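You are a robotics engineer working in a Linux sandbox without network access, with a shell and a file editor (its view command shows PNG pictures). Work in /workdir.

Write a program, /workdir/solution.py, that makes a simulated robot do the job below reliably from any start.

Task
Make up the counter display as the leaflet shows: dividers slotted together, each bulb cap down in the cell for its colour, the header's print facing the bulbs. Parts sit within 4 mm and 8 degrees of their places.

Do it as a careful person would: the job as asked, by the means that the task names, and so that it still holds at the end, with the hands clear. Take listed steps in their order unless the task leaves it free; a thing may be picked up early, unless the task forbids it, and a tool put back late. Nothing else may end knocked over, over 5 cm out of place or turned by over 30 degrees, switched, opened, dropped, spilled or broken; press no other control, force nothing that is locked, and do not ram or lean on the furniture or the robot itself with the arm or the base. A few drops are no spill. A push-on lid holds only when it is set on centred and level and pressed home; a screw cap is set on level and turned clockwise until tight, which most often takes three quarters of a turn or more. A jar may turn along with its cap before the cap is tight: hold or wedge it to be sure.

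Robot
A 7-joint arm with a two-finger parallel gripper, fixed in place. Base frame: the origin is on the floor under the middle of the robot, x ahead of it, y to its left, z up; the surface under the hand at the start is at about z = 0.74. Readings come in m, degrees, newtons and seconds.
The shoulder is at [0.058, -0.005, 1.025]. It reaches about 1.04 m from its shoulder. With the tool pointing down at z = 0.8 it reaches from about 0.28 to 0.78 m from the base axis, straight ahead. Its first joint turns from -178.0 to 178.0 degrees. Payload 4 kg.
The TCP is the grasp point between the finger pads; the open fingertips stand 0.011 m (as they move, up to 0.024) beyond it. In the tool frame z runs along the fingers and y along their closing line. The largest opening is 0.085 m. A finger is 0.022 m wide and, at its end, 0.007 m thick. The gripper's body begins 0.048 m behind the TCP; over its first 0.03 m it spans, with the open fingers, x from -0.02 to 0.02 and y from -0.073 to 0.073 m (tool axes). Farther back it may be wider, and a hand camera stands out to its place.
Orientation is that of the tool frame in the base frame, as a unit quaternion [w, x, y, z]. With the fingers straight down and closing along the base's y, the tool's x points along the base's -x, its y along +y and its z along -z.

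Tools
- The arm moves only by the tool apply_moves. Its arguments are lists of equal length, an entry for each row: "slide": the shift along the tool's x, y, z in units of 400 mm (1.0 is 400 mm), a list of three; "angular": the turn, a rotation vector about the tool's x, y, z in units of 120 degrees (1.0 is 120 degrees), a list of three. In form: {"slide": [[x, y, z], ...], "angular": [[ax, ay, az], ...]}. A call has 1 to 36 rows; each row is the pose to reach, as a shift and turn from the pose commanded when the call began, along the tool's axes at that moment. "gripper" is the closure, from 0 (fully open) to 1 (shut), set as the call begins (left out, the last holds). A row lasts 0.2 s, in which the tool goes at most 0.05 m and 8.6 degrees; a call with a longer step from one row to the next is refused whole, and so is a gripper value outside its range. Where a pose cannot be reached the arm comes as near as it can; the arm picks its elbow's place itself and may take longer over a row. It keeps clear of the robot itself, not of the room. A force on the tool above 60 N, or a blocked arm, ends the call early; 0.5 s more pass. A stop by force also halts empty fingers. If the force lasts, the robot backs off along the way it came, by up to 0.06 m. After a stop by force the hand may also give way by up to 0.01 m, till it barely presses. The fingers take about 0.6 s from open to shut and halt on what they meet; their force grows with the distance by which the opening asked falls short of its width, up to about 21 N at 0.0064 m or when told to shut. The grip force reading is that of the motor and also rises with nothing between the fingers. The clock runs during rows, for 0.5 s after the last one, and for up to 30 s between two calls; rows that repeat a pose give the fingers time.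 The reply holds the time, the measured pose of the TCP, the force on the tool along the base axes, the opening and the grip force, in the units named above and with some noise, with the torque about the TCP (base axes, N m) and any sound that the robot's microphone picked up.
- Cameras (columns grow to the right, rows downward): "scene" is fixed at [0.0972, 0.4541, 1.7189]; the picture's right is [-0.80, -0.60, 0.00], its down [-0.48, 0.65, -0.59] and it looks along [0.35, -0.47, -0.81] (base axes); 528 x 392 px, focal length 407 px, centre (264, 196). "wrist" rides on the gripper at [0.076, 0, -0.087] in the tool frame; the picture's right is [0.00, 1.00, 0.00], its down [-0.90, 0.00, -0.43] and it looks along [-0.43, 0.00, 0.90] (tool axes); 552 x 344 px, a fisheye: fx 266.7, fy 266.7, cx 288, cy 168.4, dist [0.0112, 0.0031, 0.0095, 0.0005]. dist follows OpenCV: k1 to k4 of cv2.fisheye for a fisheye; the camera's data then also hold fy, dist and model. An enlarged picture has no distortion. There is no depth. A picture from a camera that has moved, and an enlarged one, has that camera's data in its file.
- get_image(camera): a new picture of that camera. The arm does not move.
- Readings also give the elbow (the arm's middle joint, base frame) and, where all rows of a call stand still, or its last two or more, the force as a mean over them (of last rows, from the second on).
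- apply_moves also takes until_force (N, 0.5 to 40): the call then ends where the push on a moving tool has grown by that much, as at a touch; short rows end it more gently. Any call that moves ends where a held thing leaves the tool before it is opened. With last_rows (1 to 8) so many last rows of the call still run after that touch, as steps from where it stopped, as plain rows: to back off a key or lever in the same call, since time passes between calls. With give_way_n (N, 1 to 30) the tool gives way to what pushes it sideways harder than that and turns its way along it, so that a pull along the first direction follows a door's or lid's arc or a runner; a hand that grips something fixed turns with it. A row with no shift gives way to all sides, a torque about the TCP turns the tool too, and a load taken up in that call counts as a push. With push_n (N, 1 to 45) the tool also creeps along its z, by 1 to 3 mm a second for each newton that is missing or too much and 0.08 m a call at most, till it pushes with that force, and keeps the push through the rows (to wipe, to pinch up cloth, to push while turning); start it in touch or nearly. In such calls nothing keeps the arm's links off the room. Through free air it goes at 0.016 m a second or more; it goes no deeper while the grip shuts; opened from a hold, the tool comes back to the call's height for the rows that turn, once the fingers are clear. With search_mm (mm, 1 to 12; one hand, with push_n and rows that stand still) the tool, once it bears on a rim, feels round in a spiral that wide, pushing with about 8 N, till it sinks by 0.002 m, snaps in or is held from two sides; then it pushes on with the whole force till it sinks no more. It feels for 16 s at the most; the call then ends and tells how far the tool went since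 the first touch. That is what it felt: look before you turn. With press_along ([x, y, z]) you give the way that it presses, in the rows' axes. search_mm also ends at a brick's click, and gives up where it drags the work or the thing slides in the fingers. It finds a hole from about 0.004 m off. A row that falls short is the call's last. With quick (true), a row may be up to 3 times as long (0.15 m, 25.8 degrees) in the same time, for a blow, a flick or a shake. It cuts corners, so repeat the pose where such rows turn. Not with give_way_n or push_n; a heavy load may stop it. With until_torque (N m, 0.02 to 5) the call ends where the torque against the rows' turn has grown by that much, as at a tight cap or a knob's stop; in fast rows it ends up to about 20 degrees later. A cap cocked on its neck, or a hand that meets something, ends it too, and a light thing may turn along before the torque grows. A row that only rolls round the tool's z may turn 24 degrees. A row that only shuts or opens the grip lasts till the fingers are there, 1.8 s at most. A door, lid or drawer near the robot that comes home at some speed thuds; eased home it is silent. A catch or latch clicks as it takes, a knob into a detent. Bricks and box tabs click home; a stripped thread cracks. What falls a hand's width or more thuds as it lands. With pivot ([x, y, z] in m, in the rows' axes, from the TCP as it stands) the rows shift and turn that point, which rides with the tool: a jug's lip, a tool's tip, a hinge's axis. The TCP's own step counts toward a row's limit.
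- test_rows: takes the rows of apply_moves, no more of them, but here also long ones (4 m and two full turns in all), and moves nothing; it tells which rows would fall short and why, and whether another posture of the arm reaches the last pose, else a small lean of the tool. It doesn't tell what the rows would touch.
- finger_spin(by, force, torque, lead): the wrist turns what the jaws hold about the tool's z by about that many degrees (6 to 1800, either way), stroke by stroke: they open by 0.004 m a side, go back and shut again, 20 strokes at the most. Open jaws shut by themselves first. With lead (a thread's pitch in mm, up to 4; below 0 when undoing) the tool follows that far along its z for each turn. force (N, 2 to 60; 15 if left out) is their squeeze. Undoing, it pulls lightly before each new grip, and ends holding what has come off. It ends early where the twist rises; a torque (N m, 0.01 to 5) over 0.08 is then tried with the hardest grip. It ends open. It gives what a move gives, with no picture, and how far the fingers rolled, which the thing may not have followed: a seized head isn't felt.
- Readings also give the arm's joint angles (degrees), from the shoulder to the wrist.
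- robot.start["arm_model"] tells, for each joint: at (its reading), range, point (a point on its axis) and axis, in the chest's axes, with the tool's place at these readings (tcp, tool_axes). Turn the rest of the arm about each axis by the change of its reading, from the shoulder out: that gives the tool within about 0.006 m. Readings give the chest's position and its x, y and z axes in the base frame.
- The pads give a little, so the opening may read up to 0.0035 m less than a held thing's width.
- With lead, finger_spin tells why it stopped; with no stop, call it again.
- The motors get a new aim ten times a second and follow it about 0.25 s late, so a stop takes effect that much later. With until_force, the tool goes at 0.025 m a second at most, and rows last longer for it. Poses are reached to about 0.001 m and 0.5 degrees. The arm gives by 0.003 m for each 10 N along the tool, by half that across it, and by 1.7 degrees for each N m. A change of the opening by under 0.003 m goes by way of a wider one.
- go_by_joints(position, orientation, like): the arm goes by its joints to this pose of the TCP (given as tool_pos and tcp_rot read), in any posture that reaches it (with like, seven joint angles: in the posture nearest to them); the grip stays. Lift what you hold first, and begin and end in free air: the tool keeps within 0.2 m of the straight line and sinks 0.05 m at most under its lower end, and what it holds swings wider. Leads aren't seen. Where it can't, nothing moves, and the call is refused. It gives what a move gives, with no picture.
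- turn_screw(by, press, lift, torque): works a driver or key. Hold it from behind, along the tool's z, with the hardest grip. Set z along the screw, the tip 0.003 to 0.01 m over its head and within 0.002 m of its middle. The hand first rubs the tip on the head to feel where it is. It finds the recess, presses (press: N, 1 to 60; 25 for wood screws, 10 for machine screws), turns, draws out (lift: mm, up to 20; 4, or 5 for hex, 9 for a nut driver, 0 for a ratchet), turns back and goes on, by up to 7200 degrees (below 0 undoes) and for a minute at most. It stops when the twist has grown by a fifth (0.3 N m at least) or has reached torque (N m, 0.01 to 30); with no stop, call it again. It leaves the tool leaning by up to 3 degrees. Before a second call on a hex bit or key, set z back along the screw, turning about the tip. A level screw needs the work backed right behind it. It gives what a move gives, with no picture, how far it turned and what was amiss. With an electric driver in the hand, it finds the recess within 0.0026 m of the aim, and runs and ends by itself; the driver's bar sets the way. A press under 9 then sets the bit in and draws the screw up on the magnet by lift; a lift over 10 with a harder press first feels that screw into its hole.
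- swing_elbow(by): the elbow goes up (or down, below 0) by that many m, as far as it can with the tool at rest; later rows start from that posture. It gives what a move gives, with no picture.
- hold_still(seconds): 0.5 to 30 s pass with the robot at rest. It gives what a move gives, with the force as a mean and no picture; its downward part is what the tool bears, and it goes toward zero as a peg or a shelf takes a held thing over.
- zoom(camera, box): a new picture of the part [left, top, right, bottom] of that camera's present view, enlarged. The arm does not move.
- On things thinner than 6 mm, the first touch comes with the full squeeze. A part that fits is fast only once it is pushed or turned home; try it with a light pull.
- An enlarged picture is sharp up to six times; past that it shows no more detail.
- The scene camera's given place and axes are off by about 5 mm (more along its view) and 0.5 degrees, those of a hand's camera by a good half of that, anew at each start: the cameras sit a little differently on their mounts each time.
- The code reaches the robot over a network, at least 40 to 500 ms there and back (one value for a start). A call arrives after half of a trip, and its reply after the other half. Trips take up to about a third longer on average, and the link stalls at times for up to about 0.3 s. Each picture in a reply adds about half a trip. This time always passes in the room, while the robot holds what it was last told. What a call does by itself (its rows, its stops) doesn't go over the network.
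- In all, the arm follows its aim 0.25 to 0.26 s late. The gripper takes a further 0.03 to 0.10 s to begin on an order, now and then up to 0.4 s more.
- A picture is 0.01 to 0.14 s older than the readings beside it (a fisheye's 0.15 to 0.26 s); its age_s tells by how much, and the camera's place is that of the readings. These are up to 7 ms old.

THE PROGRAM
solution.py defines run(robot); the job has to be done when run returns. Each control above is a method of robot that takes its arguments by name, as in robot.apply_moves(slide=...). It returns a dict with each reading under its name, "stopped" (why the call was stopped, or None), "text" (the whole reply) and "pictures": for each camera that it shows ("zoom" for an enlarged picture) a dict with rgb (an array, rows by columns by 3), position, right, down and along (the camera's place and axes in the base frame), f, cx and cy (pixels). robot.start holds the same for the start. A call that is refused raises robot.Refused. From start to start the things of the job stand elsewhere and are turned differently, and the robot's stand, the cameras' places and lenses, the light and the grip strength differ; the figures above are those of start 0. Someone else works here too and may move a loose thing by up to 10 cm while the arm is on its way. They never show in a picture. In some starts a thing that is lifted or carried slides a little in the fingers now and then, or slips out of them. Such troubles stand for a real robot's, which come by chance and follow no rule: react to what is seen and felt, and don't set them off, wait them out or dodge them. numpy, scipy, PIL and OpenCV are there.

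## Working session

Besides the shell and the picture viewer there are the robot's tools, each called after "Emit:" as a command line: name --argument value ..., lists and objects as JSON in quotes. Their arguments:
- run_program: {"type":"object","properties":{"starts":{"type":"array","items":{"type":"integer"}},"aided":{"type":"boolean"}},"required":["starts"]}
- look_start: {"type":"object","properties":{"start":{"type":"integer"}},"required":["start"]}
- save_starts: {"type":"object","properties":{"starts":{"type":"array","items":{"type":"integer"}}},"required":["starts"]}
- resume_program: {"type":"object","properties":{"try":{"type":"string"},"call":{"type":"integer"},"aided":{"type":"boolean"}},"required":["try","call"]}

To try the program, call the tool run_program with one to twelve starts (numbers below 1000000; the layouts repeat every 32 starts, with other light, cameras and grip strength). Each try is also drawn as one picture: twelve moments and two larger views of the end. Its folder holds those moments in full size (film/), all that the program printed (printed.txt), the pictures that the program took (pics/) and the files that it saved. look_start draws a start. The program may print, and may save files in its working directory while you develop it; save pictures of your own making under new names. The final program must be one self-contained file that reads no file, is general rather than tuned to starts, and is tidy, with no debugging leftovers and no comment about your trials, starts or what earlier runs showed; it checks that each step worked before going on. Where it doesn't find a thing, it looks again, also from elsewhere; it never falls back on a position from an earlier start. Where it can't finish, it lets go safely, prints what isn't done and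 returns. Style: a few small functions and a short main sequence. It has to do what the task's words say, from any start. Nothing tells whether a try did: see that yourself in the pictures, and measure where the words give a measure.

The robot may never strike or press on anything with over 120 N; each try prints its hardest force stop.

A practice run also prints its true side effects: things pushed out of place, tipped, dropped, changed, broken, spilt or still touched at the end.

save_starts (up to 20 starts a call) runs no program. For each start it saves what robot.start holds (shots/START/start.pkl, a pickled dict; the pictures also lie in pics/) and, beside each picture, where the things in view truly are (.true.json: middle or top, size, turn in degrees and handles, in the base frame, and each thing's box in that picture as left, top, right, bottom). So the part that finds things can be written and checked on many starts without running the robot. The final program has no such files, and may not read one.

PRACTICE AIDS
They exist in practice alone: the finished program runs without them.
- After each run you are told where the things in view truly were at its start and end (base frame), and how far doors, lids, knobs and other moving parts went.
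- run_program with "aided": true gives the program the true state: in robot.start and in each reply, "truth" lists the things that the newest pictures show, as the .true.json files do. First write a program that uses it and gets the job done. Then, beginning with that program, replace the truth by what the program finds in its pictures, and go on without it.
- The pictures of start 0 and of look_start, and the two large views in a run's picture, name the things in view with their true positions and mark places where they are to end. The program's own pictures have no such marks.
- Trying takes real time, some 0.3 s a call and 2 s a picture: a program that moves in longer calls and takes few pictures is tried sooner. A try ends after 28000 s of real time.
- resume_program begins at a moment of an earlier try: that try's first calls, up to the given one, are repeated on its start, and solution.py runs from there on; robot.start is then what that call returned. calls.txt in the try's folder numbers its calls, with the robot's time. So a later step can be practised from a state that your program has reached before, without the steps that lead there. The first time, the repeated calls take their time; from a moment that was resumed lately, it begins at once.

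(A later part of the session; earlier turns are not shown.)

```bash
cd /workdir && cat src/c_arm.py src/d_find.py
```

```text
# ---------------------------------------------------------------- the arm

SHOULDER, UPPER_ARM, FOREARM, HAND = np.array([0.06, 0.0, 1.025]), 0.4208, 0.3143, 0.3096
DOWN = turn(Y, 180)
OPEN, CRUISE = 0.085, TABLE + 0.23
HOVER = TABLE + 0.088  # a carried thing waits with its lowest point at this height
CAMERA, CAMERA_LEAN, SIGHT = np.array([0.0762, 0.0, -0.0865]), 25.5, unit(np.array([-0.2, 0.0, 1.0]))
FINGER_ROW = 205  # the hand's pictures are free of the fingers above this row


def tips(opening):
    """How far the fingertips stand beyond the TCP."""
    return np.sqrt(0.0575 ** 2 - (opening / 2 - 0.0057) ** 2) - 0.033


def hand_outline(opening):
    """Points on the gripper, the wrist and the cameras, in the tool frame."""
    end, side = tips(opening), opening / 2
    heights = [-0.24, -0.11, -0.088, -0.064, end - 0.050, end - 0.033, end]
    depths = [0.042, 0.042, 0.036, 0.020, 0.018, 0.011, 0.011]
    widths = [0.042, 0.042, 0.060, 0.064 + side / 5, side + 0.032, side + 0.013, side + 0.007]
    sections = [box(0.058, 0.102, -0.024, 0.024, z) for z in (-0.08, -0.10, -0.12)]
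    sections += [box(-0.058, 0.0, -0.025, 0.025, z) for z in (-0.09, -0.125)]
    sections += [box(0.0, 0.078, -0.047, 0.047, z) for z in (-0.14, -0.17)]
    for z in np.r_[heights, np.arange(-0.22, end, 0.012)]:
        x, y = np.interp(z, heights, depths), np.interp(z, heights, widths)
        sections.append(box(-x, x, -y, y, z))
    return np.concatenate(sections + [strokes(section, 4)[:, 0] for section in sections])


def twist(pose):
    """The last joint's turn from its stop (0 to 360) with the elbow up, or None if the pose is out of reach."""
    wrist = pose[:3, 3] - HAND * pose[:3, 2] - SHOULDER
    span = norm(wrist)
    if not 0.27 < span < 0.726:
        return None
    along = (UPPER_ARM ** 2 - FOREARM ** 2 + span ** 2) / (2 * span)
    elbow = along * unit(wrist) + np.sqrt(UPPER_ARM ** 2 - along ** 2) * unit(UP - wrist * wrist[2] / span ** 2)
    forearm = unit(wrist - elbow) @ pose[:3, :3]
    return bearing(-forearm) % 360 if -0.40 < forearm[2] < 0.985 else None


def strain(pose):
    """A cost for being near the last joint's stop; infinite out of reach."""
    angle = twist(pose)
    return np.inf if angle is None else 3 * max(0.0, 18 - abs(wrap(angle)))


def polar(pose, angle):
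    """The pose as azimuth, radius, height, yaw and lean; the yaw is counted on for the given twist."""
    offset, z = pose[:3, 3] - SHOULDER, pose[:3, 2]
    lean = unit(np.cross(z, UP)) * np.degrees(np.arccos(np.clip(-z[2], -1, 1)))
    yaw, azimuth = bearing((turn(-lean) @ pose @ DOWN)[:3, 0]), bearing(offset)
    return np.array([azimuth, norm(offset[:2]), pose[2, 3], azimuth + angle + wrap(yaw - azimuth - angle), *lean])


def from_polar(azimuth, radius, height, yaw, *lean):
    x, y, _ = SHOULDER + radius * turn(UP, azimuth)[:3, 0]
    return shift(x, y, height) @ turn(lean) @ turn(UP, yaw) @ DOWN


def viewpoint(target, distance, angle, slant=0):
    """A tool pose with about the given twist and outward lean whose camera sees the target past the fingers."""
    for lean in sorted(range(-30, 70, 5), key=lambda lean: abs(lean - slant)):
        pose = (shift(*target) @ turn(UP, bearing(target - SHOULDER)) @ turn(Y, -lean) @ turn(UP, angle) @ DOWN
                @ shift(*-(CAMERA + distance * SIGHT)))
        if twist(pose) is not None:
            return pose
    raise Unfinished("a place to be looked at is out of reach")


class Arm:
    """Keeps track of the commanded pose, on which all rows build, and of the latest readings."""

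    def __init__(self, robot):
        self.robot, self.mount, self.bias = robot, np.zeros(6), np.zeros(3)
        self.keep_off, self.load = [], np.zeros((0, 3))
        self._read(robot.start)
        self.pose = self.measured

    def _read(self, reply):
        self.measured = shift(*reply["tool_pos"] + self.bias)
        self.measured[:3, :3] = Rotation.from_quat(np.roll(reply["tcp_rot"], -1)).as_matrix()
        self.opening, self.joints = reply["gripper_width"], reply["joint angles"]
        return reply

    def look(self):
        """A picture from the hand, with the tool's pose at that moment."""
        view = View(self.robot.get_image(camera="wrist")["pictures"]["wrist"], self.mount)
        camera = shift(*view.picture["position"])
        camera[:3, :3] = np.transpose([view.picture[key] for key in ("right", "down", "along")])
        view.tool = camera @ inv(shift(*CAMERA) @ turn(Y, -CAMERA_LEAN) @ turn(UP, 90))
        self.bias += 0.2 * (view.tool - self.measured)[:3, 3].clip(-0.001, 0.001)
        self.pose, self.measured = between(self.pose, view.tool, 0.6), view.tool
        return view

    def holds(self):
        return self.opening > 0.0012

    def follow(self, path, **options):
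        """Runs through the poses, one a row. False if the arm stopped short."""
        while path:
            steps = itertools.takewhile(lambda step: norm(turn_of(step)) < 135, inv(self.pose) @ path[:36])
            slides, turns = zip(*[(list(step[:3, 3] / 0.4), list(turn_of(step) / 120)) for step in steps])
            reply = self._read(self.robot.apply_moves(slide=list(slides), angular=list(turns), **options))
            self.pose, path = path[len(slides) - 1], path[len(slides):]
            if reply["stopped"] or apart(self.pose, self.measured) > 0.008:
                self.pose = self.measured
                return False
        return True

    def glide(self, way, pace=0.046, **options):
        """Follows a finely given way from the present pose at an even pace, easing in and out."""
        way = [self.pose] + way
        steps = [inv(a) @ b for a, b in zip(way, way[1:])]
        effort = np.cumsum([0] + [max(norm(s[:3, 3]) / pace, norm(turn_of(s)) / 7.8, 1e-6) for s in steps])
        rows = np.r_[0.5, np.ones(int(effort[-1])), 0.5, 0.1, 0.0]
        marks = np.interp(np.cumsum(rows) / rows.sum() * effort[-1], effort, np.arange(len(way)))
        before = np.minimum(marks.astype(int), len(way) - 2)
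        return self.follow([between(way[i], way[i + 1], mark - i) for i, mark in zip(before, marks)], **options)

    def line(self, goal, pace=0.03, **options):
        return self.glide([goal], pace, **options)

    def feel(self, goal, force=4.0):
        """Goes slowly in a straight line. False if it met something on the way."""
        count = int(apart(self.pose, goal) / 0.005) + 1
        return self.follow([between(self.pose, goal, (i + 1) / count) for i in range(count)], until_force=force)

    def travel(self, goal, opening=None):
        """Goes up, round the base and down to the goal, drawing in where the way is blocked or out of reach."""
        start, end = polar(self.pose, self.joints[6] + 180), polar(goal, twist(goal) or 180)
        outline = np.r_[hand_outline(self.opening), self.load]
        height = max(min(start[2], end[2]), CRUISE, HOVER + 0.02 + outline[:, 2].max())
        corners = [start, end]
        if max(norm((goal - self.pose)[:2, 3]) / 0.03, abs(end[3] - start[3]) / 15, norm((end - start)[4:]) / 10) > 1:
            corners[1:1] = [np.r_[c[:2], max(c[2], height), c[3:]] for c in corners]
        way = []
        for a, b in zip(corners, corners[1:]):
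            for place in np.linspace(a, b, 21)[1:]:
                while place[1] > 0.45 and (twist(from_polar(*place)) is None or
                                           clearance(placed(from_polar(*place), outline), self.keep_off) < 0.012):
                    place[1] -= 0.004
                way.append(from_polar(*place))
        return self.glide(way + [goal], **({} if opening is None else {"gripper": 1 - opening / OPEN}))

    def trim(self, goal, point):
        """Shifts sideways until a point of the tool frame is where the goal would have it."""
        for _ in range(2):
            x, y, _ = placed(goal, point) - placed(self.measured, point)
            if np.hypot(x, y) > 0.0007:
                self.follow([shift(0.8 * x, 0.8 * y) @ self.pose] * 2)

    def grope(self, force=7.0):
        """Feels round for the opening under a thing that bears on its rim."""
        still = [[0.0, 0.0, 0.0]] * 3
        self._read(self.robot.apply_moves(slide=still, angular=still, push_n=force, search_mm=4,
                                          press_along=list(-self.pose[2, :3])))
        self.pose = self.measured

    def grip(self, opening):
        self.follow([self.pose], gripper=1 - opening / OPEN)
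        return self.opening


# ---------------------------------------------------------------- finding things

TRAY_HOLES = np.concatenate([strokes((cell + ring(HOLE_RADIUS / np.cos(np.pi / 12), 12) + FLOOR * UP)[::-1], 1)
                             for cell in CELLS])
TRAY_RIM = strokes(box(-TRAY_SIDE, TRAY_SIDE, TRAY_FRONT, TRAY_BACK, RIM), 24)
TRAY_RIM[48:72, :, 2] = BACK_RIM
LIMB = 0.7  # pixels by which a globe's shaded rim makes it look smaller


def search_tray(view, centre, half, yaws, step):
    pale, face = view.pale(), box(-0.124, 0.124, -0.093, 0.093)
    holes = (pale, FLOOR, face, [face], [cell + ring(HOLE_RADIUS, 12) for cell in CELLS])
    outside = (pale, RIM, box(-0.145, 0.145, -0.114, 0.114), [box(-0.131, 0.131, -0.1, 0.1)], [])
    return search(view, [holes, holes, outside], centre, half, yaws, step)


def search_rack(view, slots, centre, half, yaws, step):
    """Finds the rack by the dividers that are still in the given slots."""
    strips = [box(-CARD_SIZE[RACK_SLOTS[y]][0] / 2, CARD_SIZE[RACK_SLOTS[y]][0] / 2, y - 0.004, y + 0.004)
              for y in slots]
    extent = box(-0.14, 0.14, min(slots) - 0.025, max(slots) + 0.025)
    return search(view, [(view.tan(), RACK_FOOT + 0.022, extent, strips, [])], centre, half, yaws, step)


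def search_header(view, centre, yaws):
    """Finds the rack by the header's white top edge."""
    y = max(RACK_SLOTS)
    edge = (view.pale(), RACK_FOOT + CARD_SIZE["header"][2], box(-0.135, 0.135, -0.008, 0.008),
            [box(-0.122, 0.122, -0.001, 0.001)], [])
    return [(score, pose @ shift(y=-y)) for score, pose in search(view, [edge], centre, 0.13, yaws, 0.0015)]


def fit_tray(views, tray, mount, slack=0.0, reaches=(6, 3, 2)):
    """Refines the tray's pose and, given slack, the camera's mount. The pose is None unless the holes and
    each wall's rim were found where the pictures should show them."""
    def model(x):
        outline = placed(tray @ standing(*x[:3]), np.r_[TRAY_RIM, TRAY_HOLES])
        return [view.remount(mount + x[3:]).pixels(outline) for view in views]

    spread = np.r_[0.01, 0.01, 5, np.repeat([0.004, 0.4], 3) * slack]
    x, found = fit([view.pale() * view.uncovered() for view in views], model, spread, reaches)
    shown = np.array([np.isfinite(sample(view.uncovered(), marks)).all(1) & view.shows(marks[:, 0])
                      for view, marks in zip(views, model(x))])
    parts = zip(*(np.split(flags, [24, 48, 72, 96], 1) for flags in (found.reshape(shown.shape), shown)))
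    parts = [(hits[seen].sum(), seen.sum()) for hits, seen in parts]
    trace('   tray fit', x[:3], [(int(a), int(b)) for a, b in parts]) #DEV
    sure = sum(hits for hits, _ in parts) > 30 and all(hits > 0.4 * seen - 3 for hits, seen in parts)
    return tray @ standing(*x[:3]) if sure else None, mount + x[3:]


def fit_card(view, kind, card, spread):
    """Refines a card's place and yaw by its top edge and its ends; None if the edge is not there."""
    length, thickness, height = CARD_SIZE[kind]
    eye = placed(inv(card), view.origin)
    sides = strokes(box(-length / 2, length / 2, -thickness / 2, thickness / 2), 40).reshape(4, 40, 2, 3)
    outline = [sides[i] for i, sign in ((0, -1), (2, 1)) if kind == "header" or sign * eye[1] < 0.012]
    for end, sign in ((sides[1], 1), (sides[3], -1)):
        drop = CHAMFER if sign * eye[0] < length / 2 else height - CHAMFER
        outline.append(end[14:26:2] - drop * UP - 0.001 * sign * X)
    outline = np.concatenate(outline)
    image = view.rgb @ np.float32((1, 0, 0) if kind == "header" else (1, 0, -1))
    image[FINGER_ROW:] = np.nan
    x, found = fit([image], lambda x: [view.pixels(placed(card @ standing(*x), outline))], np.array(spread), (9, 5, 2))
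    pixels = view.pixels(placed(card @ standing(*x), outline[:, 0]))
    shown = view.shows(pixels) & (pixels[:, 1] < FINGER_ROW - 5)
    trace('   card fit', x, found[:-12].sum(), shown[:-12].sum(), found[-12:].astype(int), shown[-12:].astype(int)) #DEV
    return card @ standing(*x) if found.sum() > max(8, 0.55 * shown.sum()) else None


def read_plan(view):
    """The colours of the leaflet's plan, row by row from the back, and the leaflet's pose; None if not seen."""
    colours, spots = [], []
    for colour, hue in HUES.items():
        mask = view.tinted(*hue, 0.35, 0.3).astype(np.uint8)
        _, _, stats, centres = cv2.connectedComponentsWithStats(mask, connectivity=4)
        for (_, _, width, height, area), centre in zip(stats[1:], centres[1:]):
            if 20 < area < 900 and area > 0.55 * width * height:
                colours.append(colour)
                spots.append(centre)
    spots = np.reshape(spots, (-1, 2))
    plan = placed(shift(z=PLAN_HEIGHT) @ turn(X, 90 - LEAFLET_LEAN), np.array(CELLS) / CELL * PLAN_PITCH)
    for left, right in itertools.permutations(view.at_height(spots, plan[0, 2]), 2):
        leaflet = standing(*(left + right)[:2] / 2, bearing(right - left)) @ shift(y=-plan[0, 1])
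        if abs(norm(right - left) - 3 * PLAN_PITCH) < 0.005 and placed(inv(leaflet), SHOULDER)[1] < 0:
            expected = view.pixels(placed(leaflet, plan))
            misses = norm(expected[:, None] - spots, axis=-1)
            reading = [colours[i] for i in misses.argmin(1)]
            if misses.min(1).max() < 0.22 * norm(expected[1] - expected[0]):
                return reading, leaflet
    return None


def fit_globe(view, colour, centre, spread=(0.01, 0.01, 0.03)):
    """Refines a globe's place by its outline. Also tells which share of the outline was found."""
    def model(x):
        sight = centre + x - view.origin
        right = unit(np.cross(view.axes[1], sight))
        radius = GLOBE - LIMB * norm(sight) / view.picture["f"]
        circle = strokes(ring(radius, 48), 1) @ np.array([right, np.cross(right, unit(sight)), sight])
        return [view.pixels(view.origin + circle + sight * np.sqrt(1 - (GLOBE / norm(sight)) ** 2))]

    size = GLOBE / norm(centre - view.origin) * view.picture["f"]
    x, found = fit([view.rgb @ np.float32(CONTRASTS[colour])], model, np.array(spread), (size / 2.5, size / 6, 2))
    return centre + x, found.mean()


def spot_bulbs(view):
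    """The bulbs that a picture from the hand shows, as (colour, middle of the globe)."""
    step, bulbs = 0.003, []
    for colour, hue in HUES.items():
        plan, places = view.from_above(view.tinted(*hue), view.origin, 0.45, TABLE + 0.04, step)
        inner, outer = (cv2.GaussianBlur(plan, (0, 0), sigma / step) for sigma in (0.013, 0.035))
        score = inner - outer
        for place in places[(score > 0.2) & (score == cv2.dilate(score, np.ones((11, 11))))]:
            centre, found = fit_globe(view, colour, place)
            if found > 0.6 and 0.01 < centre[2] - TABLE < 0.085 and all(norm(centre - c) > GLOBE for _, c in bulbs):
                bulbs.append((colour, centre))
    return bulbs
```

```bash
cd /workdir && cat src/e_job.py src/f_put.py src/g_cards.py
```

```text
# ---------------------------------------------------------------- what is known of the bench

class Bench:
    """Where the things stand, as last seen."""

    def __init__(self, arm):
        self.arm = arm
        self.tray = self.rack = self.leaflet = self.plan = None
        self.slots, self.loose, self.seated = list(RACK_SLOTS), [], []

    def card(self, slot):
        return self.rack @ shift(0, slot, RACK_FOOT + CARD_SIZE[RACK_SLOTS[slot]][2])

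    def obstacles(self, slots, with_tray):
        """What the hand must keep off, each with a margin."""
        solids = [solid(shift(z=TABLE), (-2, -2, -1), (2, 2, 0.002))] + self.arm.keep_off
        solids += [card_solid(RACK_SLOTS[slot], self.card(slot), 0.005) for slot in slots]
        solids += [solid(shift(*centre), (0, 0, -STEM), (0, 0, 0), GLOBE + 0.004) for _, centre in self.loose]
        solids += [(self.tray @ pose, half, rounding) for pose, half, rounding in self.seated]
        if with_tray:
            solids += [solid(self.tray, (-TRAY_SIDE, TRAY_FRONT, 0), (TRAY_SIDE, TRAY_BACK, RIM), 0.003),
                       solid(self.tray, (-TRAY_SIDE, HEADER_SLOT, 0), (TRAY_SIDE, TRAY_BACK, BACK_RIM), 0.003)]
        return solids

    def note_bulbs(self, view):
        """Updates the loose bulbs: those that the view shows, and those that it should show but does not."""
        seen = [(colour, centre) for colour, centre in spot_bulbs(view)
                if np.abs(placed(inv(self.tray), centre)[:2] / (TRAY_SIDE, TRAY_BACK)).max() > 1]
        kept = []
        for colour, centre in self.loose:
            pixel, sight = view.pixels(centre), unit(centre - view.origin)
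            again = any(colour == c and norm(np.cross(sight, other - view.origin)) < GLOBE for c, other in seen)
            gone = view.shows(pixel, 5) and sample(view.tinted(160, 12), pixel[None, None])[0, 0] > 0.5
            if not again and not gone:
                kept.append((colour, centre))
        self.loose = kept + [(colour, at_rest(view, centre)) for colour, centre in seen]


def card_solid(kind, card, margin):
    length, thickness, height = CARD_SIZE[kind]
    return solid(card, (-length / 2, -thickness / 2, -height), (length / 2, thickness / 2, 0), margin)


def at_rest(view, centre):
    """Moves a globe along its line of sight to the height of a standing or a lying bulb, if it is near that."""
    z = min((TABLE + STEM + 0.001, TABLE + GLOBE), key=lambda z: abs(z - centre[2]))
    return view.at_height(view.pixels(centre), z) if abs(z - centre[2]) < 0.02 else centre


def crowding(points, solids):
    """A cost for coming too near the obstacles."""
    gap = clearance(points, solids)
    return np.inf if gap < -0.004 else 8000 * max(0.0, 0.002 - gap)


def look_at(arm, target, distance, angle=None, slant=0):
    """A picture of the target from above; unless told otherwise, the wrist turns as little as it can."""
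    arm.travel(viewpoint(target, distance, np.clip(arm.joints[6] + 180, 30, 330) if angle is None else angle, slant))
    return arm.look()


def survey(bench):
    """Finds the rack and the tray, and from the tray's look how the hand's camera sits on its mount."""
    arm, scene = bench.arm, View(bench.arm.robot.start["pictures"]["scene"])
    bench.rack = search_rack(scene, bench.slots[:-1], (0.35, 0.15), 0.7, np.arange(0, 360, 4), 0.004)[0][1]
    guesses = [pose for _, pose in search_tray(scene, (0.35, 0.15), 0.6, np.arange(0, 180, 4), 0.004)[:2]]
    for guess in sorted(guesses, key=lambda pose: norm((pose - bench.rack)[:2, 3])):
        view = look_at(arm, placed(guess, FLOOR * UP), 0.33)
        for _, pose in search_tray(view, guess[:2, 3], 0.15, np.arange(0, 180, 3), 0.003):
            for flip in (0, 180):
                bench.tray, _ = fit_tray([view], pose @ turn(UP, flip), arm.mount, 1.0)
                if bench.tray is not None and calibrate(bench):
                    return
    raise Unfinished("the tray was not found")


def find_rack(bench):
    view = look_at(bench.arm, placed(bench.rack, RACK_FOOT * UP), 0.38)
    score, bench.rack = search_rack(view, bench.slots[:-1], bench.rack[:2, 3], 0.14, np.arange(0, 360, 2), 0.003)[0]
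    trace('RACK', score, bench.rack[:2, 3], bearing(bench.rack[:, 0])) #DEV


def calibrate(bench):
    arm, middle = bench.arm, placed(bench.tray, FLOOR * UP)
    aside = turn(UP, bearing(middle - SHOULDER))[:3, 1]
    shots = [(315, 0.30, 0.0, 18), (225, 0.26, 0.06, 0), (135, 0.28, -0.06, -10), (45, 0.30, 0.0, 18)]
    views = [look_at(arm, middle + off * aside, distance, angle, slant)
             for angle, distance, off, slant in (shots if arm.joints[6] > 0 else shots[::-1])]
    tray, mount = fit_tray(views, bench.tray, arm.mount, 1.0, (9, 4, 2, 2))
    if tray is not None:
        bench.tray, arm.mount = tray, mount
        trace('TRAY', tray[:2, 3], bearing(tray[:, 0]), mount) #DEV
        for view in views:
            bench.note_bulbs(view)
    return tray is not None


def find_tray(bench):
    """Looks for the tray from above, around where it last stood."""
    for distance, angle in ((0.34, None), (0.40, 90), (0.40, 270)):
        view = look_at(bench.arm, placed(bench.tray, FLOOR * UP), distance, angle)
        tray, _ = fit_tray([view], bench.tray, bench.arm.mount)
        yaws = bearing(bench.tray[:, 0]) + np.arange(-45, 46, 2)
        for _, guess in search_tray(view, bench.tray[:2, 3], 0.14, yaws, 0.003) if tray is None else []:
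            tray = fit_tray([view], guess, bench.arm.mount)[0] if tray is None else tray
        if tray is not None:
            bench.tray = tray
            return
    raise Unfinished("the tray was not found again")


def read_leaflet(bench):
    """Reads the plan of colours, looking beyond the tray in one direction after another."""
    offset = placed(bench.tray, FLOOR * UP) - SHOULDER
    for azimuth, slant in itertools.product((-12, -28, 5, 25), (25, 15)):
        target = SHOULDER + placed(turn(UP, azimuth), offset + 0.2 * unit(offset * [1, 1, 0]))
        found = read_plan(look_at(bench.arm, target, 0.38 - slant / 800, 25 if bench.arm.joints[6] < 0 else 335, slant))
        if found:
            bench.plan, leaflet = found
            face = leaflet @ shift(z=PLAN_HEIGHT) @ turn(X, -LEAFLET_LEAN)
            bench.arm.keep_off = [solid(face, (-0.342, 0, -0.045), (0.078, 0.15, 0.257), 0.008)]
            trace('PLAN', ''.join(c[0] for c in bench.plan)) #DEV
            return
    raise Unfinished("the leaflet's plan was not found")


def find_bulbs(bench, wanted):
    """Looks over the table on the side away from the rack until the wanted colours are all known."""
    start = bearing(bench.tray[:3, 3] - SHOULDER)
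    way = np.sign(wrap(start - bearing(bench.rack[:3, 3] - SHOULDER)))
    for azimuth, angle in itertools.chain(itertools.product((35, 65, 10), (None,)),
                                          itertools.product((80, 55, 30, 5, -20, -45), (90,))):
        known = [colour for colour, _ in bench.loose]
        if all(known.count(colour) >= wanted.count(colour) for colour in wanted):
            return
        target = SHOULDER + placed(turn(UP, start + way * azimuth), (0.52, 0, TABLE + STEM - SHOULDER[2]))
        bench.note_bulbs(look_at(bench.arm, target, 0.36, angle or (90 if bench.arm.joints[6] < 0 else 270)))
        trace('BULBS', [(c[0], p.round(3).tolist()) for c, p in bench.loose]) #DEV


# ---------------------------------------------------------------- putting a thing into the tray

def put(bench, seat, held, outline, entry, measure, overhang=0.0):
    """Sets the thing in the hand down at its seat in the tray's frame. held is its pose in the tool frame,
    measure(view, pose) refines its pose, entry is how far above its seat it may first touch.
    True once it is down, with the hand still shut."""
    arm = bench.arm
    rise = HOVER - placed(seat, outline)[:, 2].min()
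    for attempt in range(5):
        arm.load = placed(held, outline)
        down = bench.tray @ seat @ inv(held)
        if not arm.travel(shift(*rise * UP + overhang * unit(down[:3, 0] * [1, 1, 0])) @ down) and not arm.holds():
            arm.look() #DEV
            return False
        view = arm.look()
        tray, seen = fit_tray([view], bench.tray, arm.mount)[0], measure(view, view.tool @ held)
        trace('   held', None if seen is None else (inv(held) @ inv(view.tool) @ seen)[:3, 3], 'tray', None if tray is None else (inv(bench.tray) @ tray)[:2, 3]) #DEV
        DEV.held(view.tool, held, seen) #DEV
        if tray is None:
            find_tray(bench)
            continue
        bench.tray, held = tray, held if seen is None else inv(view.tool) @ seen
        down = bench.tray @ seat @ inv(held)
        if overhang:
            arm.line(shift(z=rise) @ down)
        if arm.feel(shift(z=entry + 0.004) @ down):
            arm.trim(shift(z=entry + 0.004) @ down, arm.load[arm.load[:, 2] > arm.load[:, 2].max() - 0.004].mean(0))
            arm.feel(shift(z=-entry - 0.007) @ arm.pose, 6.0)
        trace('   short of seat', arm.measured[2, 3] - down[2, 3]) #DEV
        if 0.005 < arm.measured[2, 3] - down[2, 3] < entry:
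            arm.grope()
        if arm.measured[2, 3] - down[2, 3] < 0.005:
            return arm.holds()
        arm.line(shift(z=0.015) @ arm.pose)
    return False


def let_go(arm, width):
    """Opens a little and draws the fingers out."""
    arm.grip(width)
    arm.load = np.zeros((0, 3))
    arm.line(shift(z=0.02) @ arm.pose @ shift(z=-0.03))


# ---------------------------------------------------------------- dividers and header

CARD_GAP = 0.019
GRIP_OFFSETS = {"long divider": np.arange(-0.091, 0.1, 0.013), "short divider": (-0.062, -0.014, 0, 0.014, 0.062),
                "header": np.arange(-0.108, 0.11, 0.012)}


def card_outline(kind):
    length, _, height = CARD_SIZE[kind]
    return strokes(box(-length / 2, length / 2, -height, 0), 8)[:, 0] @ turn(X, 90)[:3, :3].T


def plan_card_grip(bench, slot, seat):
    """Chooses how to hold a card: (tool in the card's frame, the hand's lean across the card at the rack).
    The lean keeps the hand off the header or brings the card within reach; the card follows it once lifted."""
    kind, card = RACK_SLOTS[slot], bench.card(slot)
    length, _, height = CARD_SIZE[kind]
    depth, hinge, most = (0.014, 0.007, 18) if kind == "header" else (0.011, 0.016, 30)
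    at_rack = bench.obstacles([other for other in bench.slots if other != slot], True)
    at_tray = bench.obstacles([other for other in bench.slots if other != slot], False)
    hand, outline, rise = hand_outline(CARD_GAP), card_outline(kind), HOVER - seat[2, 3] + height

    def poses(offset, side, pitch, roll, flip):
        grip = shift(offset, 0, -depth) @ turn(Y, pitch) @ turn(UP, side) @ DOWN @ shift(z=-tips(0))
        return grip, shift(z=-hinge) @ turn(X, roll) @ shift(z=hinge), seat @ turn(UP, flip)

    def costs(offset, side, pitch, roll, flip):
        yield 60 * abs(offset) + 0.7 * abs(pitch) + 0.6 * abs(roll)
        yield sight(offset, side, pitch)
        yield placing(offset, side, pitch, flip)
        grip, lean, place = poses(offset, side, pitch, roll, flip)
        pick = card @ lean @ grip
        yield max(strain(pick), strain(pick @ shift(z=-0.045)), strain(shift(z=0.03) @ pick))
        yield abs(twist(pick) - twist(bench.tray @ place @ grip)) / 60
        yield crowding(np.r_[placed(pick, hand), placed(pick @ shift(z=-0.045), hand),
                             placed(shift(z=0.03) @ card @ lean, outline)], at_rack)

    @functools.cache
    def sight(offset, side, pitch):
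        grip = poses(offset, side, pitch, 0, 0)[0]
        end = max(placed(inv(grip), [length / 2 * X, -length / 2 * X]), key=lambda point: point[0])
        slant = np.degrees(np.arctan2(CAMERA[0] - end[0], end[2] - CAMERA[2]))
        return 0.3 * abs(slant - 3) if -6 < slant < 25 else 25

    @functools.cache
    def placing(offset, side, pitch, flip):
        grip, _, place = poses(offset, side, pitch, 0, flip)
        down = bench.tray @ place @ grip
        return max(strain(down), strain(shift(z=rise) @ down)) + crowding(placed(down, hand), at_tray)

    best = cheapest(itertools.product(GRIP_OFFSETS[kind], (0, 180), range(-35, 36, 5), range(-most, most + 1, 3),
                                      (0,) if kind == "header" else (0, 180)), costs)
    if best is None:
        raise Unfinished(f"a {kind} is out of reach")
    return poses(*best)


def find_card(bench, slot, angle):
    """Looks for the rack from above and takes its pose from the card in the slot."""
    kind, dividers = RACK_SLOTS[slot], bench.slots[:-1]
    for distance, turned in ((0.27, angle), (0.36, angle), (0.36, 360 - angle)):
        ahead = bench.card(slot) @ shift(y=-0.03 if kind == "header" else 0)
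        view = look_at(bench.arm, ahead[:3, 3], distance, turned)
        yaws = bearing(bench.rack[:, 0]) + np.arange(-40, 41, 2)
        guesses = (search_rack(view, dividers, bench.rack[:2, 3], 0.14, yaws, 0.002) if dividers
                   else search_header(view, ahead[:2, 3], yaws))
        for score, rack in guesses[:1]:
            card = fit_card(view, kind, rack @ inv(bench.rack) @ bench.card(slot), (0.01, 0.01, 3))
            trace('   rack', score) #DEV
            if card is not None:
                bench.rack = card @ inv(bench.card(slot)) @ bench.rack
                return
    raise Unfinished(f"a {kind} was not found")


def take_card(bench, slot, seat):
    """Lifts the card out of the rack. Returns its pose in the tool frame, or None."""
    arm, kind = bench.arm, RACK_SLOTS[slot]
    grip, lean, place = plan_card_grip(bench, slot, seat)
    expected = bench.rack
    find_card(bench, slot, np.clip(twist(bench.card(slot) @ lean @ grip), 25, 335))
    if apart(expected, bench.rack) > 0.003:
        grip, lean, place = plan_card_grip(bench, slot, seat)
    arm.travel(bench.card(slot) @ lean @ grip @ shift(z=-0.045), CARD_GAP)
    card = fit_card(arm.look(), kind, bench.card(slot), (0.002, 0.005, 2))
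    DEV.card(card, kind) #DEV
    if card is None:
        return None
    if arm.feel(card @ lean @ grip) and 0.001 < arm.grip(0) < 0.009:
        if arm.line(shift(z=0.03) @ arm.pose, 0.008) and arm.holds():
            return inv(grip), place
    let_go(arm, CARD_GAP)
    return None


def set_card(bench, slot, seat):
    """Takes the card from its slot in the rack to its seat in the tray."""
    kind = RACK_SLOTS[slot]
    entry = {"long divider": RIM - FLOOR, "short divider": CARD_SIZE[kind][2], "header": BACK_RIM - SEAT}[kind]
    for attempt in range(4):
        taken = take_card(bench, slot, seat)
        if taken is None:
            continue
        held, place = taken
        if put(bench, place, held, card_outline(kind), entry,
               lambda view, card: fit_card(view, kind, card, (0.004, 0.001, 0.5)), 0.03 * (kind == "header")):
            let_go(bench.arm, 0.013)
            bench.slots.remove(slot)
            bench.seated.append(card_solid(kind, seat, 0.0))
            return
        raise Unfinished(f"a {kind} would not go in")
    raise Unfinished(f"a {kind} could not be taken")
```

```bash
cd /workdir && cat src/h_bulbs.py src/z_main.py build.py dev/lib.py dev/ed.py dev/ev.py dev/sheet.py lg.sh; ls . dev
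```

```text
# ---------------------------------------------------------------- bulbs

BULB_GAP, BULB_DEPTH = 0.07, 0.008
BULB_OUTLINE = np.r_[ring(GLOBE, 8), ring(CAP_RADIUS, 4) - STEM * UP]


def plan_bulb_grip(bench, bulb, cell):
    """Chooses how to hold a bulb: (tool pose at the bulb, the bulb's pose in the tool frame, its seat)."""
    others = [entry for entry in bench.loose if norm(entry[1] - bulb[:3, 3]) > GLOBE]
    loose, bench.loose = bench.loose, others
    at_bulb, at_tray = bench.obstacles(bench.slots, True), bench.obstacles(bench.slots, False)
    bench.loose = loose
    wide, narrow, now = hand_outline(BULB_GAP), hand_outline(2 * GLOBE + 0.005), bench.arm.joints[6] + 180

    def poses(yaw, pitch, corner):
        grip = turn(Y, pitch) @ DOWN @ shift(z=BULB_DEPTH - tips(2 * GLOBE))
        return bulb @ turn(UP, yaw) @ grip, inv(grip), shift(*cell + (SEAT + STEM) * UP) @ turn(UP, corner)

    def costs(yaw, pitch, corner):
        yield abs(pitch)
        pick, held, seat = poses(yaw, pitch, corner)
        down = bench.tray @ seat @ inv(held)
        yield max(strain(pick), strain(pick @ shift(z=-0.06)), strain(shift(z=0.03) @ pick))
        yield max(strain(down), strain(shift(z=HOVER - SEAT) @ down))
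        yield (abs(twist(pick) - now) + abs(twist(pick) - twist(down))) / 30
        yield crowding(placed(pick, wide), at_bulb)
        yield crowding(placed(shift(z=0.005) @ down, narrow), at_tray)

    best = cheapest(itertools.product(range(0, 360, 15), range(-40, 41, 8), (45, 135, 225, 315)), costs)
    return best and poses(*best)


def measure_bulb(view, colour, bulb):
    """Finds how far a held bulb has slid along the fingers."""
    centre, found = fit_globe(view, colour, bulb[:3, 3], (0.003, 0.003, 0.003))
    seen = view.at_height(view.pixels(centre), bulb[2, 3])
    trace('   globe', found, 'ray at own height, tool axes', (seen - bulb[:3, 3]) @ view.tool[:3, :3] * 1000, 'free', (centre - bulb[:3, 3]) @ view.tool[:3, :3] * 1000) #DEV
    return bulb if found > 0.25 else None


def take_bulb(bench, colour, cell):
    """Lifts a bulb of the colour. Returns its pose in the tool frame and its seat, or None."""
    arm = bench.arm
    find_bulbs(bench, [colour])
    choices = [centre for c, centre in bench.loose if c == colour]
    if not choices:
        raise Unfinished(f"no {colour} bulb was found")
    centre = min(choices, key=lambda centre: norm((centre - bench.tray[:3, 3])[:2]) - 20 * centre[2])
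    plan = plan_bulb_grip(bench, shift(*centre), cell)
    if plan is None:
        raise Unfinished(f"a {colour} bulb is out of reach")
    pick, held, seat = plan
    high = look_at(arm, centre, 0.22, np.clip(twist(pick), 25, 335))
    bench.note_bulbs(high)
    seen = min((c for k, c in bench.loose if k == colour), key=lambda c: norm(c - centre), default=None)
    if seen is None or norm(seen - centre) > 0.02:
        return None
    pick = shift(*seen - centre) @ pick
    arm.travel(pick @ shift(z=-0.06), BULB_GAP)
    low = arm.look()
    near, found = fit_globe(low, colour, seen)
    pairs = [(high.at_height(high.pixels(seen), z), low.at_height(low.pixels(near), z)) for z in GLOBE_HEIGHTS]
    centre, check = min(pairs, key=lambda pair: norm(pair[0] - pair[1]))
    trace('   pairs', [((a - b) @ low.tool[:3, :3] * 1000).round(1)[:2] for a, b in pairs]) #DEV
    DEV.bulb(centre, check, found) #DEV
    if found < 0.6 or norm(centre - check) > 0.003:
        return None
    centre = (centre + check) / 2
    if arm.feel(shift(*centre - seen) @ pick) and 0.038 < arm.grip(0) < 0.05:
        held = inv(arm.measured) @ shift(*centre - seen) @ pick @ held
        bench.loose = [entry for entry in bench.loose if norm(entry[1] - centre) > GLOBE]
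        if arm.line(shift(z=0.03) @ arm.pose, 0.012) and arm.holds():
            return held, seat
    let_go(arm, BULB_GAP)
    return None


def set_bulb(bench, colour, cell):
    for attempt in range(5):
        taken = take_bulb(bench, colour, cell)
        if taken is None:
            continue
        held, seat = taken
        if put(bench, seat, held, BULB_OUTLINE, FLOOR - SEAT, lambda view, bulb: measure_bulb(view, colour, bulb)):
            let_go(bench.arm, 2 * GLOBE + 0.005)
            bench.seated.append(solid(seat, (0, 0, -STEM), (0, 0, 0), GLOBE))
            return
        raise Unfinished(f"a {colour} bulb would not go in")
    raise Unfinished(f"a {colour} bulb could not be taken")


# ---------------------------------------------------------------- the job

def make_up_display(bench):
    survey(bench)
    read_leaflet(bench)
    find_rack(bench)
    top = FLOOR + CARD_SIZE["long divider"][2]
    for slot, y in ((0.042, CELL / 2), (0.084, -CELL / 2)):
        set_card(bench, slot, shift(0, y, top))
    for slot, x in ((0.0, -CELL), (-0.042, 0), (-0.084, CELL)):
        set_card(bench, slot, shift(x, 0, top) @ turn(UP, 90))
    for colour, cell in zip(bench.plan, CELLS):
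        set_bulb(bench, colour, cell)
    set_card(bench, max(RACK_SLOTS), shift(0, HEADER_SLOT, SEAT + CARD_SIZE["header"][2]))


def run(robot):
    bench = Bench(Arm(robot))
    try:
        make_up_display(bench)
    except Unfinished as trouble:
        print("Not finished:", trouble)
import sys; sys.path.insert(0,'/workdir/dev')
from lib import source
if len(sys.argv)>1 and sys.argv[1]=='final':
    t=source()
else:
    t=source(True)+(open(sys.argv[1]).read() if len(sys.argv)>1 else '')
    t+='''

import sys; sys.path.insert(0,'/workdir/dev')
import wrap as DEV
trace=DEV.trace
_run=run
def run(robot):
    import traceback,time
    t0=time.time()
    try: _run(DEV.Rec(robot))
    except Exception: traceback.print_exc(file=sys.stdout)
    print('calls',DEV.REC.n,'real s',round(time.time()-t0))
'''
compile(t,'solution.py','exec'); open('/workdir/solution.py','w').write(t); print(len(t.splitlines()),'lines')
import sys,glob,json,types,time,pickle,re,os
sys.path.insert(0,'/workdir/dev')
import numpy as np, cv2
from base import load
from reach import truth
def source(dev=False):
    t=''.join(open(f).read() for f in sorted(glob.glob('/workdir/src/[a-z]_*.py')))
    if not dev: return ''.join(l for l in t.splitlines(True) if '#DEV' not in l)
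    return t
def module(dev=False):
    m=types.ModuleType('sol'); open('/tmp/sol_src.py','w').write(source(dev)); 
    if dev: m.trace=print; import wrap; m.DEV=wrap
    exec(compile(source(dev),'/tmp/sol_src.py','exec'),m.__dict__); return m
def shots(): return sorted(int(x.split('/')[-1]) for x in glob.glob('/workdir/shots/*'))
def record(run,start='*'):
    d=glob.glob(f'/workdir/runs/{run:03d}_start{start}')[0]; f=open(d+'/rec.pkl','rb'); out=[]
    while True:
        try: out.append(pickle.load(f))
        except EOFError: break
    for r in out:
        for p in r[3]['pictures'].values(): p['rgb']=cv2.imdecode(p['rgb'],1)
    return out
def pics(rec,cam='wrist'): return [(r[0],r[3]['pictures'][cam]) for r in rec[1:] if cam in r[3]['pictures']]
def sub(f,a,b):
    f='/workdir/'+(f if '/' in f else 'src/'+f); t=open(f).read(); assert t.count(a)==1,(f,a,t.count(a)); open(f,'w').write(t.replace(a,b))
def cut(f,a,b,new):
    f='/workdir/'+(f if '/' in f else 'src/'+f); t=open(f).read(); assert t.count(a)==1,(f,a,t.count(a)); i=t.index(a); j=t.index(b,i+1) if b else len(t); open(f,'w').write(t[:i]+new+t[j:])
import sys,glob,re
import numpy as np
for d in sorted(glob.glob(f'/workdir/runs/{int(sys.argv[1]):03d}_start*'),key=lambda d:int(d.split('start')[1])):
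    L=open(d+'/log.txt').read().split('\n'); n=0; out=[]; miss=0; tries=0
    for l in L:
        m=re.match(r'  #(\d+)',l)
        if m: n=int(m[1])
        if 'left the tool' in l: out.append(f'#{n} SLIP '+re.search(r'p=\[.*?\]',l)[0])
        elif m and 'stopped' in l and 'as much as was asked' not in l and 'it sank' not in l: out.append(f'#{n} '+l[l.index('stopped'):][:90])
        m=re.search(r'TRUE held (\w+) moved in hand mm \(tool axes\) \[(.*?)\].*tilt (\d+)',l)
        if m and (np.abs(np.array(m[2].split(),float)).max()>2.6 or int(m[3])>2): out.append(f'#{n} slid {m[1]} [{m[2]}] tilt {m[3]}')
        m=re.search(r'held .* tray \[(.*?)\]',l)
        if m and np.abs(np.array(m[1].split(),float)).max()>0.004: out.append(f'#{n} tray moved {m[1]}')
        if 'tray None' in l: out.append(f'#{n} notray')
        m=re.search(r'short of seat (\S+)',l)
        if m:
            tries+=1
            if float(m[1])>0.003: out.append(f'#{n} short {float(m[1])*1000:.0f}')
        if l.startswith('NOTE'): out.append(f'#{n} '+l[5:])
    print(d.split('/')[-1],f'({tries} puts):','; '.join(out))
"""sheet.py cols scale run:start:call ... -> v/a.png"""
from lib import *
cols,scale=int(sys.argv[1]),float(sys.argv[2]); ims=[]; cache={}
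for a in sys.argv[3:]:
    r,s,n=map(int,a.split(':'))
    if (r,s) not in cache: cache[r,s]=dict(pics(record(r,s)))
    im=cache[r,s][n]['rgb'].copy(); im=cv2.resize(im,None,fx=scale,fy=scale,interpolation=cv2.INTER_CUBIC); cv2.putText(im,a,(4,14),0,.45,(255,255,0),1); ims.append(im)
while len(ims)%cols: ims.append(ims[0]*0)
cv2.imwrite('v/a.png',np.vstack([np.hstack(ims[i:i+cols]) for i in range(0,len(ims),cols)])[...,::-1])
#!/bin/bash
# lg.sh run from to : compact log between call numbers
f=runs/$1/log.txt
awk -v a=${2:-0} -v b=${3:-9999} '/^  #/{n=substr($1,2)+0} n>=a&&n<=b' $f | sed -e 's/ j=\[[^]]*\]//' -e 's/apply_moves/mv/' -e "s/get_image {'camera': 'wrist'}.*/img/" -e 's/ T=\[[^]]*\]//' -e "s/'//g" -e 's/until_force/uf/' -e 's/the force on the tool changed by as much as was asked/force/' -e 's/; the commanded pose is now the measured one//' -e 's/np.float64//g' | cut -c1-${4:-200}
.:
build.py
dev
lg.sh
mont.py
pics
runs
shots
solution.py
src
start0
v

dev:
__pycache__
base.py
cal1.py
col.py
div1.py
ed.py
ev.py
lib.py
mock.py
reach.py
sheet.py
t_a.py
t_b.py
t_leaf.py
t_scene.py
wrap.py
x_scan.py
x_survey.py
```

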